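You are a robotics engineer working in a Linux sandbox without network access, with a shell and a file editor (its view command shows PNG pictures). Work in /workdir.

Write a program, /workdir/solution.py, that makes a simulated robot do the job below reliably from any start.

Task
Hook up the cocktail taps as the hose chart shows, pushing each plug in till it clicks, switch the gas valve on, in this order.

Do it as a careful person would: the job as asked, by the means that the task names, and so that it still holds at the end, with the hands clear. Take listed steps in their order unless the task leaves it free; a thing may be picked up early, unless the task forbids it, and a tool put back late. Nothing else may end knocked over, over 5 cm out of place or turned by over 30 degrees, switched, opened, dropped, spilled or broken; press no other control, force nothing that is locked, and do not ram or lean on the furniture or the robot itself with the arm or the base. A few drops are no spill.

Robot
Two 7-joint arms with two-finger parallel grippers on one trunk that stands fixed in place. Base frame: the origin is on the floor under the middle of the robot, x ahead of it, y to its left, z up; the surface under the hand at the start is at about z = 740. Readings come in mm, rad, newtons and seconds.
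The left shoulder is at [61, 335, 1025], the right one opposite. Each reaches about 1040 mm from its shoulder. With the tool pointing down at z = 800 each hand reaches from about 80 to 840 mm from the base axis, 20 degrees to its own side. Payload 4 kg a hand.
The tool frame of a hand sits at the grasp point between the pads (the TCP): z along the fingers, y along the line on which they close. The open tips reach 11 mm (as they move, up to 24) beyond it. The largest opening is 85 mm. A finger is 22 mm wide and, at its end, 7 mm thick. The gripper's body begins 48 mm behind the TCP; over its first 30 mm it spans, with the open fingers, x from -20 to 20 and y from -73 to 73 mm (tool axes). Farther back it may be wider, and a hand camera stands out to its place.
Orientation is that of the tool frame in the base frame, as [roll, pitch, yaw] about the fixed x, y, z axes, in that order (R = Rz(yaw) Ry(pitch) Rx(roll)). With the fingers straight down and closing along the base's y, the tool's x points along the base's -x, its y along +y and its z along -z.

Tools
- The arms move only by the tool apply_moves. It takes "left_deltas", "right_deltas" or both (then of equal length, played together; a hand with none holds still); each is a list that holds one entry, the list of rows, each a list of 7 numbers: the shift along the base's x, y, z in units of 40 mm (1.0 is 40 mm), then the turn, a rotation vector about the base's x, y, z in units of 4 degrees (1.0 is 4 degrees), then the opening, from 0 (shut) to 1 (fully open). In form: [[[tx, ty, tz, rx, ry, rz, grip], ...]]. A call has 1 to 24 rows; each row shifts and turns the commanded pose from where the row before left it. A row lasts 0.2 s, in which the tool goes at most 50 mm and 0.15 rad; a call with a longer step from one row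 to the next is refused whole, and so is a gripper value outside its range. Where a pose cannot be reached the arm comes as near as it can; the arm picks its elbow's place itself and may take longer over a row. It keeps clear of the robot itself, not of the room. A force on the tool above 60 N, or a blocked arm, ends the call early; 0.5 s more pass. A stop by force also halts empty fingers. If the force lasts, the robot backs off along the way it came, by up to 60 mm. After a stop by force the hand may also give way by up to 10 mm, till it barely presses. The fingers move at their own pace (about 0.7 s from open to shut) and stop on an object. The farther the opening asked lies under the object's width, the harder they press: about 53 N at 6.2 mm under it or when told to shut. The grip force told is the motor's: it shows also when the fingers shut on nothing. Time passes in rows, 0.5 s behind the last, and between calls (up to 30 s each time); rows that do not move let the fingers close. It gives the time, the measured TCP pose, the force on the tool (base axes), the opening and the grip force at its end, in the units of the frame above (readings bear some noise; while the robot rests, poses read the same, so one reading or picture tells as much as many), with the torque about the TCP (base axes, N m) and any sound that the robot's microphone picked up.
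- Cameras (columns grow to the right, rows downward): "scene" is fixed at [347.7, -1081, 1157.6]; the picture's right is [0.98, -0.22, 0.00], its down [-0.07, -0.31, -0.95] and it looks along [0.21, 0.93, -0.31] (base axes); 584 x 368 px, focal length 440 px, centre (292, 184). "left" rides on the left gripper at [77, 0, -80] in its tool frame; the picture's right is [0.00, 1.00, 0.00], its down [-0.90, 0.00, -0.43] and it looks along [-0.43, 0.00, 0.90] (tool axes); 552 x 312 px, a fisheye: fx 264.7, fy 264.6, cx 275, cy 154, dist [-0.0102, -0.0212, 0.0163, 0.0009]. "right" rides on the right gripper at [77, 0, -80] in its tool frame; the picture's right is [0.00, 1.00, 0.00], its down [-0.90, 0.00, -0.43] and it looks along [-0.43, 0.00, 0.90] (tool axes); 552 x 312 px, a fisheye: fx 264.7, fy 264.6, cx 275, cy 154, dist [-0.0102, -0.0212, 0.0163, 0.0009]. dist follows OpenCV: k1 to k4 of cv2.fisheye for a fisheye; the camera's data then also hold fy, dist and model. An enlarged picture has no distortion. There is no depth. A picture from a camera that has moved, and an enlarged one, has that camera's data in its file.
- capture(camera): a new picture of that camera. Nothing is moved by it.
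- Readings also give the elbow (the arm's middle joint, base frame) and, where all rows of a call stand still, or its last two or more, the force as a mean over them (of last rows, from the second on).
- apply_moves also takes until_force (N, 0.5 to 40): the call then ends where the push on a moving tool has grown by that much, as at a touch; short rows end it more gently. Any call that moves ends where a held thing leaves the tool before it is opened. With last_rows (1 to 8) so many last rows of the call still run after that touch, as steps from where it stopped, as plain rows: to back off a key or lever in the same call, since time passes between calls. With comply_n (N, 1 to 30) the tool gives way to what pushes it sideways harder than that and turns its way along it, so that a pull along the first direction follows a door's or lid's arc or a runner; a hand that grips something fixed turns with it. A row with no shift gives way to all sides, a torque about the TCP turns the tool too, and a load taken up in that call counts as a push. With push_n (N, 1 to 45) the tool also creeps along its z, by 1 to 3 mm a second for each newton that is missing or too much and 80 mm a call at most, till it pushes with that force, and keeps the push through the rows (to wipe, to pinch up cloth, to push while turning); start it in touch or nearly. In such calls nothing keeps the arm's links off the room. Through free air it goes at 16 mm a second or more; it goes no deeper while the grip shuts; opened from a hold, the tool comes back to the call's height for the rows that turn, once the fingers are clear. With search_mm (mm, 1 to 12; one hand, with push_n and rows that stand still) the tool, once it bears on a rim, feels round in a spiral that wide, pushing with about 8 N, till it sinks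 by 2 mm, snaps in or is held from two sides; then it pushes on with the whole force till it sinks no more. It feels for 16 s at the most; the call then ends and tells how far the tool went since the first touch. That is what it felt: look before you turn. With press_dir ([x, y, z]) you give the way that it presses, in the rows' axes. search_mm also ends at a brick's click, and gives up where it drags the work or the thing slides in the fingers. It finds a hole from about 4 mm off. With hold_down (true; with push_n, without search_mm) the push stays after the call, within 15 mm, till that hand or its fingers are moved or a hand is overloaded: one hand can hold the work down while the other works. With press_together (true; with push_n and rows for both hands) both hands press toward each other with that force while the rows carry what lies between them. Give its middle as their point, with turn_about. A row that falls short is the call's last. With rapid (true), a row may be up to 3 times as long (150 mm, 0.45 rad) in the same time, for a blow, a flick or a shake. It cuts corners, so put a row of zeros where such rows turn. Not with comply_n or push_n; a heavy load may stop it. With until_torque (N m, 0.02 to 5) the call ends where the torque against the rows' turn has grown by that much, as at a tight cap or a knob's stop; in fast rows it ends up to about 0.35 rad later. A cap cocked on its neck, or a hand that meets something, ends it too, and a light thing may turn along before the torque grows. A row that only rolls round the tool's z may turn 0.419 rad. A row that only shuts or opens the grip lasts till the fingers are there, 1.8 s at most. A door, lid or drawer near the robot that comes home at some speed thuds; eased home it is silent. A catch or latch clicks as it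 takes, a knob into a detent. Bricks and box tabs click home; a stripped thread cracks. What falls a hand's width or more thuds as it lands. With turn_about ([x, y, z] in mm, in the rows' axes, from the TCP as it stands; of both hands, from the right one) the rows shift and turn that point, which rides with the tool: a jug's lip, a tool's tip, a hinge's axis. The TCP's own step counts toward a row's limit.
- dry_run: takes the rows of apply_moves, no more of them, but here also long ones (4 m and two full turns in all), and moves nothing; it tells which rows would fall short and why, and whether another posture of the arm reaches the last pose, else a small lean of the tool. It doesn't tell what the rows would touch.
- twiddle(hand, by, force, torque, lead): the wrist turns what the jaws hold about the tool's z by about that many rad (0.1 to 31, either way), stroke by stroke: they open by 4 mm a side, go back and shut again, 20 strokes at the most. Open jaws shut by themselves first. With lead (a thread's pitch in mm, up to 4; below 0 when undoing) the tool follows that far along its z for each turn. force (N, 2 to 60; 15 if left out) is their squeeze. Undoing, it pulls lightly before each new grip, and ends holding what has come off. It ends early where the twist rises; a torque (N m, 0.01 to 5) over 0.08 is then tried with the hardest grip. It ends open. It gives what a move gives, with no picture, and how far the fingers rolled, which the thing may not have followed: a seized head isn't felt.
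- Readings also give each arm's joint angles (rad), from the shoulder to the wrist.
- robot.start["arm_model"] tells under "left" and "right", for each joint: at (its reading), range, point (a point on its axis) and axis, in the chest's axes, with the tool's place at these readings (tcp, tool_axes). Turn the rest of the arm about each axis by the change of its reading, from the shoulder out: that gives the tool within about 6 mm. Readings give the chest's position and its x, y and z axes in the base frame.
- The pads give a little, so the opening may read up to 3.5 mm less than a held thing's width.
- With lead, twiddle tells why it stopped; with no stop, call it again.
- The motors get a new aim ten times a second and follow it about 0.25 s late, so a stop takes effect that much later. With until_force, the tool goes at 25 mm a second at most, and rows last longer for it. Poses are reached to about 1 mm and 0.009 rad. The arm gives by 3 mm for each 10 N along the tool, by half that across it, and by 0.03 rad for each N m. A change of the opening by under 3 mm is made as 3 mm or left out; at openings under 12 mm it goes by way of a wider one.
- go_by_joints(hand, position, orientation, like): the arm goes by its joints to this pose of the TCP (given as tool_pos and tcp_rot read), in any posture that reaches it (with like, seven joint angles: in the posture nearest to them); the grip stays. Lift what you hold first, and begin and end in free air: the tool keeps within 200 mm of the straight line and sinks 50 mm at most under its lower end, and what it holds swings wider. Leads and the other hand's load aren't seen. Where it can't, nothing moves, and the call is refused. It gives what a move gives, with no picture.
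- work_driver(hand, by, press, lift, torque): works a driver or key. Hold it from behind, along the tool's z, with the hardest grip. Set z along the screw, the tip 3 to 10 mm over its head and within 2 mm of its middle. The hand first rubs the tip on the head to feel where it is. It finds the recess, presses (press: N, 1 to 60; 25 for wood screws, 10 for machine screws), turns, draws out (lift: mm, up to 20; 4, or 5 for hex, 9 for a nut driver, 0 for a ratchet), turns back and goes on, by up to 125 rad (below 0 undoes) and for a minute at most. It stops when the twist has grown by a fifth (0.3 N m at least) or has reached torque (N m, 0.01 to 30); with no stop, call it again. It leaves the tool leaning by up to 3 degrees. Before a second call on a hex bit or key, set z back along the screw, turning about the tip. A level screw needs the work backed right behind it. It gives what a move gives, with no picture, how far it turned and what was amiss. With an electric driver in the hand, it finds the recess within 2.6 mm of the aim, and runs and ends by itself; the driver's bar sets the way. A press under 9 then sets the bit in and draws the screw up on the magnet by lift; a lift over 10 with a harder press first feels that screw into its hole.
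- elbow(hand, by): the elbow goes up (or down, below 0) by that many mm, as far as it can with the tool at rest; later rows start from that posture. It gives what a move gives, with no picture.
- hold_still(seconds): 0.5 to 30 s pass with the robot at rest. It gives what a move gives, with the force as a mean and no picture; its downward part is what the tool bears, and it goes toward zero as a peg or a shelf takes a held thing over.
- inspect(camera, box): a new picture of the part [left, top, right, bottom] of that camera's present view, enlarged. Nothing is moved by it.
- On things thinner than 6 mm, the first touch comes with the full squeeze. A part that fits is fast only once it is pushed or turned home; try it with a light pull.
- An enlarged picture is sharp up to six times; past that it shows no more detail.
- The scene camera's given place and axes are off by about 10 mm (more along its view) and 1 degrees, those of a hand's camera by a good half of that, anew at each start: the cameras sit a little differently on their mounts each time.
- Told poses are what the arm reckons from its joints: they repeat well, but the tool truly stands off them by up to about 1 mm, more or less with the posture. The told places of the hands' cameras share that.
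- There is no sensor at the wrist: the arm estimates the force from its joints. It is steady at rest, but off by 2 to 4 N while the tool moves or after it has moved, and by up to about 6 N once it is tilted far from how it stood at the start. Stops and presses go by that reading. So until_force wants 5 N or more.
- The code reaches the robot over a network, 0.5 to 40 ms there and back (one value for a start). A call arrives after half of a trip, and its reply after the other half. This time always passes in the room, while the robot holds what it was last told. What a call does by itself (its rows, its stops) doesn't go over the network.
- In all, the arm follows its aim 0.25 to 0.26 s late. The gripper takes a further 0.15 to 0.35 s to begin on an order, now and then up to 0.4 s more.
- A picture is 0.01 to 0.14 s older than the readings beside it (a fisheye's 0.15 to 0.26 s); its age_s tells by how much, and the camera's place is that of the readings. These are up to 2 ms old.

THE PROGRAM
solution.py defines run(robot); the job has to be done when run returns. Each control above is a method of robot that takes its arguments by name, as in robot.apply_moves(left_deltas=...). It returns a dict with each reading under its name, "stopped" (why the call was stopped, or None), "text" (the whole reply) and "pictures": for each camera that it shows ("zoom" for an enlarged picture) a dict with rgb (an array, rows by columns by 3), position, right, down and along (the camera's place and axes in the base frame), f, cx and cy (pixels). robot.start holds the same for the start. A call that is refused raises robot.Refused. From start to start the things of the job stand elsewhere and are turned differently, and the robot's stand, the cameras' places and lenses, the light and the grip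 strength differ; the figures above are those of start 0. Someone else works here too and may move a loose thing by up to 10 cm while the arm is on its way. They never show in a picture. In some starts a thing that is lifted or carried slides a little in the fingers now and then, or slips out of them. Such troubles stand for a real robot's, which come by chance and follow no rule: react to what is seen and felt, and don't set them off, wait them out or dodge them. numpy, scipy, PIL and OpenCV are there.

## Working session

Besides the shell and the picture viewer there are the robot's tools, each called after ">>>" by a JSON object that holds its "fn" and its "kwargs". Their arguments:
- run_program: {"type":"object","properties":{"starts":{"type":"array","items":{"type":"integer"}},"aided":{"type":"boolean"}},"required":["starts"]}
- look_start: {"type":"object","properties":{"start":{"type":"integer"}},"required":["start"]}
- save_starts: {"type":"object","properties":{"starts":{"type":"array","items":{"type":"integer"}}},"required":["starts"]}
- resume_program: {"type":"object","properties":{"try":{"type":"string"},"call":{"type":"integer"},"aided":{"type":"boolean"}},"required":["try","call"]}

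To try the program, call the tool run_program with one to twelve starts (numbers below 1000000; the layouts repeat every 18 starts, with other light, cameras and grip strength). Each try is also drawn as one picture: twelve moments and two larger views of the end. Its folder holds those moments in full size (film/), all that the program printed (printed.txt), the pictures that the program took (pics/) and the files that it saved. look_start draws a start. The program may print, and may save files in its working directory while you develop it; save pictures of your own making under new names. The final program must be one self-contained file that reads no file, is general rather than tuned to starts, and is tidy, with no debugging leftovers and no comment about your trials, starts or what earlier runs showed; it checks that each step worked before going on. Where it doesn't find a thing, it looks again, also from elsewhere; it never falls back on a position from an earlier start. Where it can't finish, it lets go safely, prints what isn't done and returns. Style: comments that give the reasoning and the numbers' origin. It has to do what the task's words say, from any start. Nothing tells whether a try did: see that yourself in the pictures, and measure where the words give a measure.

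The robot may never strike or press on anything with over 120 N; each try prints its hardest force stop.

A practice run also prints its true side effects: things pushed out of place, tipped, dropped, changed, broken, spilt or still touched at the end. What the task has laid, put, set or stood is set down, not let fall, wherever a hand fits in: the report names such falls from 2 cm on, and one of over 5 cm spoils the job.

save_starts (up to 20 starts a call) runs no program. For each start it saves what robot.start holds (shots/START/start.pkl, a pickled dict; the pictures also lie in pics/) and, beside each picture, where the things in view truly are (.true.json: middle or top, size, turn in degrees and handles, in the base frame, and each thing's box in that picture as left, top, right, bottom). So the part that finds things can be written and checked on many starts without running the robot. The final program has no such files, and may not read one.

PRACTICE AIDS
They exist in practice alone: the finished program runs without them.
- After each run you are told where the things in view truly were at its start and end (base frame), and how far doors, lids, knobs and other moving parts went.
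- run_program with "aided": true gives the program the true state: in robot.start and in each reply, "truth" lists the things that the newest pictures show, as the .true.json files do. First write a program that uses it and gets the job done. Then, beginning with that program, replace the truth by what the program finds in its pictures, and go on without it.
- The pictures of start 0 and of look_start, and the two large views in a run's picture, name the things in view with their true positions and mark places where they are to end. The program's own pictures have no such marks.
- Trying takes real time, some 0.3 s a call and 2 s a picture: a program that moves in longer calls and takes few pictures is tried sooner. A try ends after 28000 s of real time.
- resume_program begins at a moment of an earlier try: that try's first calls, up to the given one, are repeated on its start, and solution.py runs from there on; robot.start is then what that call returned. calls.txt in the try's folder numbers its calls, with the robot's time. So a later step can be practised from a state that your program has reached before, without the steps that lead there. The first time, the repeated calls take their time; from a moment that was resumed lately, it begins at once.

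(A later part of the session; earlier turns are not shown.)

View /workdir/runs/037_start140405/film.png

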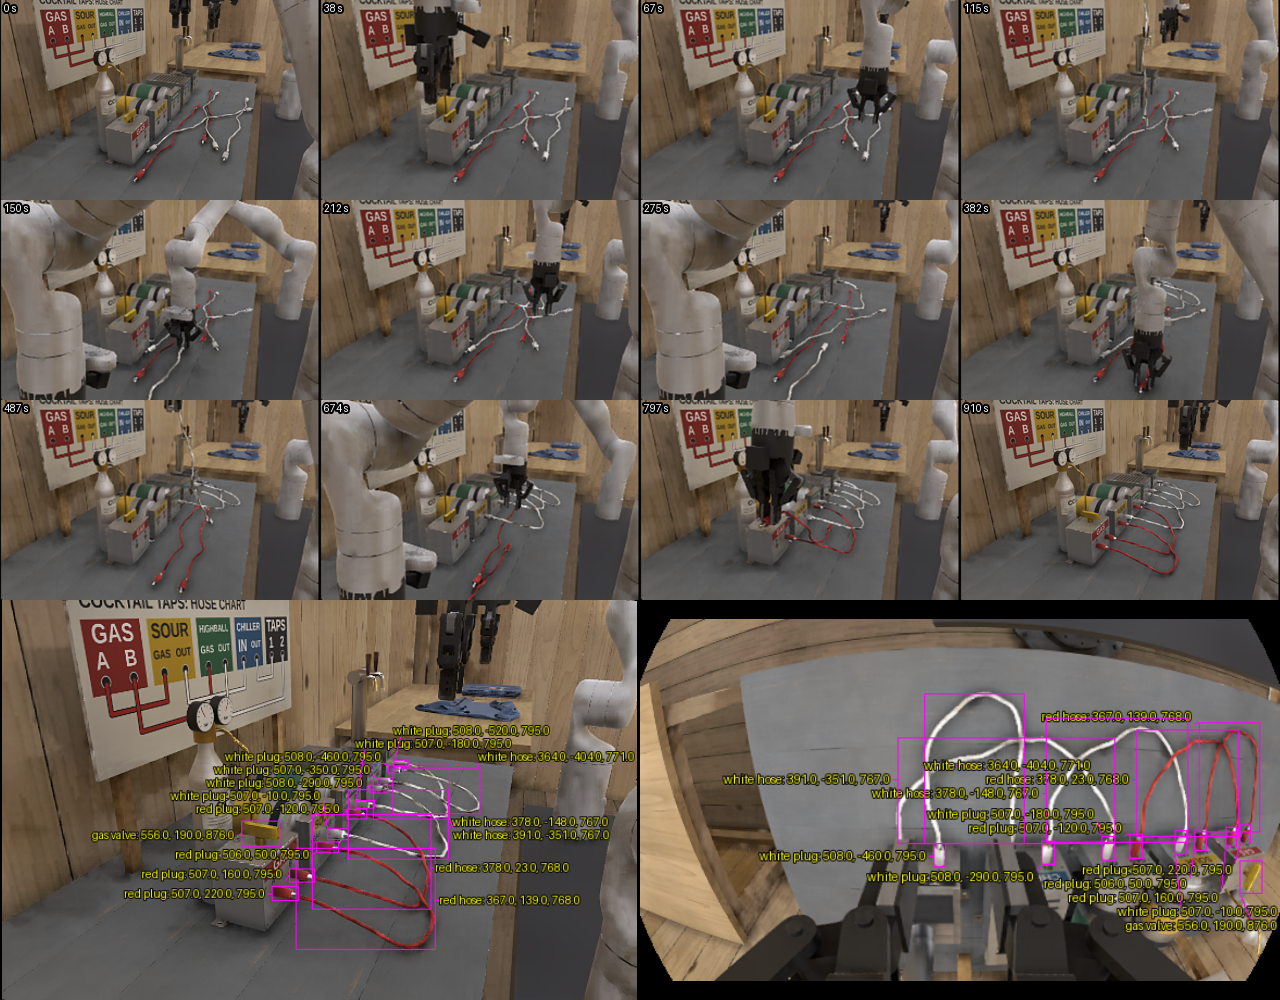

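>>> {"fn": "run_program", "kwargs": {"starts": [9912,45013,123458,270015,654316,990017]}}

```text
start 9912: the program ran to its end; ended at 818 s after 416 calls; force stops 0; side effects: none; picture: runs/038_start9912/film.png
truly, at the start (base frame, mm): red hose middle [432.0, -21.0, 744.0]; red plug middle [415.0, 255.0, 748.0], turned 5.0 degrees; red plug middle [388.0, -289.0, 748.0], turned -23.0 degrees; red hose middle [492.0, -264.0, 746.0]; red plug middle [520.0, 12.0, 748.0], turned -179.0 degrees; red plug middle [455.0, -539.0, 747.0], turned -6.0 degrees; white hose middle [481.0, -98.0, 745.0]; white plug middle [451.0, 178.0, 748.0], turned -177.0 degrees; white plug middle [528.0, -371.0, 748.0], turned 10.0 degrees; white hose middle [334.0, -254.0, 744.0]; white plug middle [285.0, 18.0, 748.0], turned 14.0 degrees; white plug middle [353.0, -531.0, 748.0], turned -1.0 degrees; white hose middle [341.0, -180.0, 746.0]; white plug middle [373.0, 95.0, 748.0], turned -2.0 degrees; white plug middle [282.0, -452.0, 748.0], turned 167.0 degrees; gas valve middle [606.0, 190.0, 876.0], turned to 0.0 degrees (shut 0.0, open 90.0)
truly, at the end (base frame, mm): red hose middle [428.0, 23.0, 768.0]; red plug middle [557.0, 160.0, 795.0], turned -85.0 degrees; red plug middle [557.0, -120.0, 795.0], turned -101.0 degrees; red hose middle [418.0, 134.0, 771.0]; red plug middle [557.0, 220.0, 795.0], turned 91.0 degrees; red plug middle [557.0, 50.0, 795.0], turned 90.0 degrees; white hose middle [428.0, -149.0, 767.0]; white plug middle [557.0, -10.0, 795.0], turned 86.0 degrees; white plug middle [557.0, -290.0, 795.0], turned 93.0 degrees; white hose middle [440.0, -351.0, 767.0]; white plug middle [557.0, -180.0, 795.0], turned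 -92.0 degrees; white plug middle [557.0, -520.0, 795.0], turned 102.0 degrees; white hose middle [414.0, -402.0, 771.0]; white plug middle [557.0, -350.0, 795.0], turned -92.0 degrees; white plug middle [557.0, -460.0, 795.0], turned -87.0 degrees; gas valve middle [606.0, 190.0, 876.0], turned to 90.0 degrees (shut 0.0, open 90.0)
truly, parts that move: gas valve turns from 0 (shut) to 90 (open) degrees: 0 at the start, 0 to 90 on the way, 90 at the end
All hoses are in and the gas is on.

start 45013: the program ran to its end; ended at 801 s after 395 calls; force stops 0; side effects: none; picture: runs/038_start45013/film.png
truly, at the start (base frame, mm): red hose middle [587.0, 75.0, 744.0]; red plug middle [556.0, 349.0, 748.0], turned 4.0 degrees; red plug middle [657.0, -193.0, 748.0], turned -156.0 degrees; red hose middle [494.0, -97.0, 744.0]; red plug middle [483.0, 181.0, 748.0], turned 2.0 degrees; red plug middle [503.0, -374.0, 748.0], turned -178.0 degrees; white hose middle [534.0, 0.0, 744.0]; white plug middle [510.0, 275.0, 748.0], turned -2.0 degrees; white plug middle [613.0, -264.0, 748.0], turned -156.0 degrees; white hose middle [551.0, -178.0, 746.0]; white plug middle [649.0, 77.0, 748.0], turned -56.0 degrees; white plug middle [513.0, -450.0, 748.0], turned 175.0 degrees; white hose middle [418.0, -157.0, 744.0]; white plug middle [404.0, 121.0, 748.0], turned 3.0 degrees; white plug middle [430.0, -434.0, 748.0], turned -18.0 degrees; gas valve middle [706.0, 290.0, 876.0], turned to 0.0 degrees (shut 0.0, open 90.0)
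truly, at the end (base frame, mm): red hose middle [518.0, 239.0, 768.0]; red plug middle [657.0, 320.0, 795.0], turned -94.0 degrees; red plug middle [657.0, 150.0, 795.0], turned -94.0 degrees; red hose middle [529.0, 123.0, 767.0]; red plug middle [657.0, 260.0, 795.0], turned 89.0 degrees; red plug middle [657.0, -20.0, 795.0], turned 93.0 degrees; white hose middle [514.0, -302.0, 772.0]; white plug middle [657.0, -249.0, 795.0], turned -91.0 degrees; white plug middle [657.0, -360.0, 795.0], turned -90.0 degrees; white hose middle [529.0, -49.0, 766.0]; white plug middle [657.0, 90.0, 795.0], turned 88.0 degrees; white plug middle [657.0, -190.0, 795.0], turned 92.0 degrees; white hose middle [540.0, -250.0, 767.0]; white plug middle [657.0, -80.0, 795.0], turned -35.0 degrees; white plug middle [658.0, -419.0, 795.0], turned 97.0 degrees; gas valve middle [706.0, 290.0, 876.0], turned to 90.0 degrees (shut 0.0, open 90.0)
truly, parts that move: gas valve turns from 0 (shut) to 90 (open) degrees: 0 at the start, 0 to 90 on the way, 90 at the end
All hoses are in and the gas is on.

start 123458: the program ran to its end; ended at 845 s after 422 calls; force stops 0; side effects: none; picture: runs/038_start123458/film.png
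truly, at the start (base frame, mm): red hose middle [439.0, -95.0, 744.0]; red plug middle [374.0, 175.0, 748.0], turned 13.0 degrees; red plug middle [503.0, -365.0, 748.0], turned 12.0 degrees; red hose middle [397.0, -249.0, 746.0]; red plug middle [296.0, 3.0, 754.0], turned 34.0 degrees; red plug middle [428.0, -522.0, 748.0], turned -178.0 degrees; white hose middle [467.0, -15.0, 744.0]; white plug middle [415.0, 258.0, 748.0], turned 11.0 degrees; white plug middle [519.0, -287.0, 748.0], turned -8.0 degrees; white hose middle [358.0, -188.0, 744.0]; white plug middle [353.0, 90.0, 748.0], turned 1.0 degrees; white plug middle [361.0, -465.0, 748.0], turned -169.0 degrees; white hose middle [304.0, -85.0, 744.0]; white plug middle [312.0, 192.0, 748.0], turned -2.0 degrees; white plug middle [296.0, -363.0, 748.0], turned -19.0 degrees; gas valve middle [606.0, 190.0, 876.0], turned to 0.0 degrees (shut 0.0, open 90.0)
truly, at the end (base frame, mm): red hose middle [418.0, 137.0, 768.0]; red plug middle [557.0, 220.0, 795.0], turned -90.0 degrees; red plug middle [557.0, 50.0, 795.0], turned 90.0 degrees; red hose middle [428.0, 20.0, 771.0]; red plug middle [556.0, 160.0, 795.0], turned 99.0 degrees; red plug middle [557.0, -120.0, 795.0], turned 88.0 degrees; white hose middle [428.0, -149.0, 767.0]; white plug middle [557.0, -10.0, 795.0], turned -85.0 degrees; white plug middle [557.0, -290.0, 795.0], turned -132.0 degrees; white hose middle [415.0, -401.0, 770.0]; white plug middle [557.0, -350.0, 795.0], turned -91.0 degrees; white plug middle [557.0, -460.0, 795.0], turned 91.0 degrees; white hose middle [441.0, -352.0, 767.0]; white plug middle [557.0, -180.0, 795.0], turned -83.0 degrees; white plug middle [557.0, -520.0, 795.0], turned 91.0 degrees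; gas valve middle [606.0, 190.0, 876.0], turned to 90.0 degrees (shut 0.0, open 90.0)
truly, parts that move: gas valve turns from 0 (shut) to 90 (open) degrees: 0 at the start, 0 to 90 on the way, 90 at the end
All hoses are in and the gas is on.

start 270015: the program ran to its end; ended at 819 s after 396 calls; force stops 0; side effects: none; picture: runs/038_start270015/film.png
truly, at the start (base frame, mm): red hose middle [475.0, -47.0, 744.0]; red plug middle [477.0, 230.0, 748.0], turned -1.0 degrees; red plug middle [473.0, -325.0, 748.0], turned -1.0 degrees; red hose middle [319.0, 7.0, 746.0]; red plug middle [284.0, 281.0, 748.0], turned -180.0 degrees; red plug middle [394.0, -259.0, 749.0], turned -6.0 degrees; white hose middle [375.0, 44.0, 744.0]; white plug middle [383.0, 321.0, 748.0], turned -2.0 degrees; white plug middle [366.0, -234.0, 748.0], turned 1.0 degrees; white hose middle [299.0, -181.0, 746.0]; white plug middle [335.0, 92.0, 748.0], turned -31.0 degrees; white plug middle [309.0, -457.0, 748.0], turned -175.0 degrees; white hose middle [238.0, -63.0, 744.0]; white plug middle [230.0, 215.0, 748.0], turned 1.0 degrees; white plug middle [245.0, -340.0, 748.0], turned -14.0 degrees; gas valve middle [556.0, 290.0, 876.0], turned to 0.0 degrees (shut 0.0, open 90.0)
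truly, at the end (base frame, mm): red hose middle [368.0, 239.0, 768.0]; red plug middle [507.0, 320.0, 795.0], turned -103.0 degrees; red plug middle [507.0, 150.0, 795.0], turned 89.0 degrees; red hose middle [378.0, 123.0, 768.0]; red plug middle [506.0, 260.0, 795.0], turned -90.0 degrees; red plug middle [507.0, -20.0, 795.0], turned -92.0 degrees; white hose middle [378.0, -49.0, 767.0]; white plug middle [507.0, 90.0, 795.0], turned 54.0 degrees; white plug middle [507.0, -190.0, 795.0], turned 96.0 degrees; white hose middle [365.0, -302.0, 769.0]; white plug middle [508.0, -250.0, 795.0], turned -88.0 degrees; white plug middle [507.0, -360.0, 795.0], turned -89.0 degrees; white hose middle [390.0, -251.0, 767.0]; white plug middle [507.0, -80.0, 795.0], turned -88.0 degrees; white plug middle [508.0, -420.0, 795.0], turned -95.0 degrees; gas valve middle [556.0, 290.0, 876.0], turned to 90.0 degrees (shut 0.0, open 90.0)
truly, parts that move: gas valve turns from 0 (shut) to 90 (open) degrees: 0 at the start, 0 to 90 on the way, 90 at the end
All hoses are in and the gas is on.

start 654316: the program ran to its end; ended at 818 s after 398 calls; force stops 0; side effects: none; picture: runs/038_start654316/film.png
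truly, at the start (base frame, mm): red hose middle [497.0, -84.0, 746.0]; red plug middle [555.0, 183.0, 748.0], turned -29.0 degrees; red plug middle [499.0, -360.0, 748.0], turned -174.0 degrees; red hose middle [447.0, -84.0, 746.0]; red plug middle [421.0, 191.0, 747.0], turned 9.0 degrees; red plug middle [443.0, -362.0, 749.0], turned -172.0 degrees; white hose middle [516.0, 103.0, 744.0]; white plug middle [488.0, 377.0, 748.0], turned -1.0 degrees; white plug middle [543.0, -172.0, 748.0], turned 0.0 degrees; white hose middle [345.0, -160.0, 744.0]; white plug middle [328.0, 117.0, 748.0], turned 3.0 degrees; white plug middle [361.0, -437.0, 748.0], turned -10.0 degrees; white hose middle [376.0, 25.0, 744.0]; white plug middle [360.0, 302.0, 748.0], turned 4.0 degrees; white plug middle [389.0, -252.0, 748.0], turned -176.0 degrees; gas valve middle [606.0, 290.0, 876.0], turned to 0.0 degrees (shut 0.0, open 90.0)
truly, at the end (base frame, mm): red hose middle [418.0, 235.0, 771.0]; red plug middle [557.0, 320.0, 795.0], turned 91.0 degrees; red plug middle [557.0, 150.0, 795.0], turned 90.0 degrees; red hose middle [428.0, 120.0, 770.0]; red plug middle [557.0, 260.0, 795.0], turned -91.0 degrees; red plug middle [557.0, -20.0, 795.0], turned -88.0 degrees; white hose middle [428.0, -50.0, 767.0]; white plug middle [557.0, 90.0, 795.0], turned -81.0 degrees; white plug middle [557.0, -190.0, 795.0], turned 102.0 degrees; white hose middle [440.0, -251.0, 767.0]; white plug middle [557.0, -80.0, 795.0], turned -87.0 degrees; white plug middle [557.0, -420.0, 795.0], turned 93.0 degrees; white hose middle [415.0, -302.0, 769.0]; white plug middle [558.0, -250.0, 795.0], turned -91.0 degrees; white plug middle [558.0, -360.0, 795.0], turned 91.0 degrees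; gas valve middle [606.0, 290.0, 876.0], turned to 90.0 degrees (shut 0.0, open 90.0)
truly, parts that move: gas valve turns from 0 (shut) to 90 (open) degrees: 0 at the start, 0 to 90 on the way, 90 at the end
All hoses are in and the gas is on.

start 990017: the program ran to its end; ended at 822 s after 399 calls; force stops 0; side effects: none; picture: runs/038_start990017/film.png
truly, at the start (base frame, mm): red hose middle [609.0, -120.0, 744.0]; red plug middle [614.0, 158.0, 748.0], turned 2.0 degrees; red plug middle [599.0, -398.0, 748.0], turned -2.0 degrees; red hose middle [482.0, -128.0, 744.0]; red plug middle [479.0, 150.0, 748.0], turned 0.0 degrees; red plug middle [486.0, -405.0, 748.0], turned 0.0 degrees; white hose middle [572.0, -22.0, 744.0]; white plug middle [540.0, 254.0, 748.0], turned 8.0 degrees; white plug middle [612.0, -297.0, 748.0], turned -117.0 degrees; white hose middle [444.0, -154.0, 744.0]; white plug middle [447.0, 123.0, 748.0], turned -1.0 degrees; white plug middle [441.0, -432.0, 748.0], turned -20.0 degrees; white hose middle [407.0, -77.0, 744.0]; white plug middle [410.0, 200.0, 748.0], turned -1.0 degrees; white plug middle [403.0, -355.0, 748.0], turned -20.0 degrees; gas valve middle [706.0, 240.0, 876.0], turned to 0.0 degrees (shut 0.0, open 90.0)
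truly, at the end (base frame, mm): red hose middle [518.0, 187.0, 768.0]; red plug middle [657.0, 270.0, 795.0], turned -94.0 degrees; red plug middle [657.0, 100.0, 795.0], turned 90.0 degrees; red hose middle [528.0, 72.0, 768.0]; red plug middle [657.0, 210.0, 795.0], turned -23.0 degrees; red plug middle [657.0, -70.0, 795.0], turned 96.0 degrees; white hose middle [527.0, -99.0, 768.0]; white plug middle [657.0, 40.0, 795.0], turned -88.0 degrees; white plug middle [657.0, -240.0, 795.0], turned -93.0 degrees; white hose middle [515.0, -351.0, 769.0]; white plug middle [657.0, -300.0, 795.0], turned -93.0 degrees; white plug middle [657.0, -410.0, 795.0], turned -107.0 degrees; white hose middle [540.0, -302.0, 767.0]; white plug middle [657.0, -130.0, 795.0], turned -86.0 degrees; white plug middle [657.0, -470.0, 795.0], turned 93.0 degrees; gas valve middle [706.0, 240.0, 876.0], turned to 90.0 degrees (shut 0.0, open 90.0)
truly, parts that move: gas valve turns from 0 (shut) to 90 (open) degrees: 0 at the start, 0 to 90 on the way, 90 at the end
All hoses are in and the gas is on.
```

```bash
cd /workdir; cmp solution.py main037.py && echo same; grep -n -i "print(\|truth\|aided\|debug\|trial\|earlier run\|TODO\|\.save\|imwrite\|open(" solution.py; grep -n "#.*\b\(start\|starts\|tries\|runs\|layout\)\b" solution.py; python3 -m py_compile solution.py && echo compiles
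```

```text
same
1936:            print("Stopped:", trouble)
1937:    print("Not done: " + ", ".join(job.undone()) if job.undone() else "All hoses are in and the gas is on.")
compiles
```

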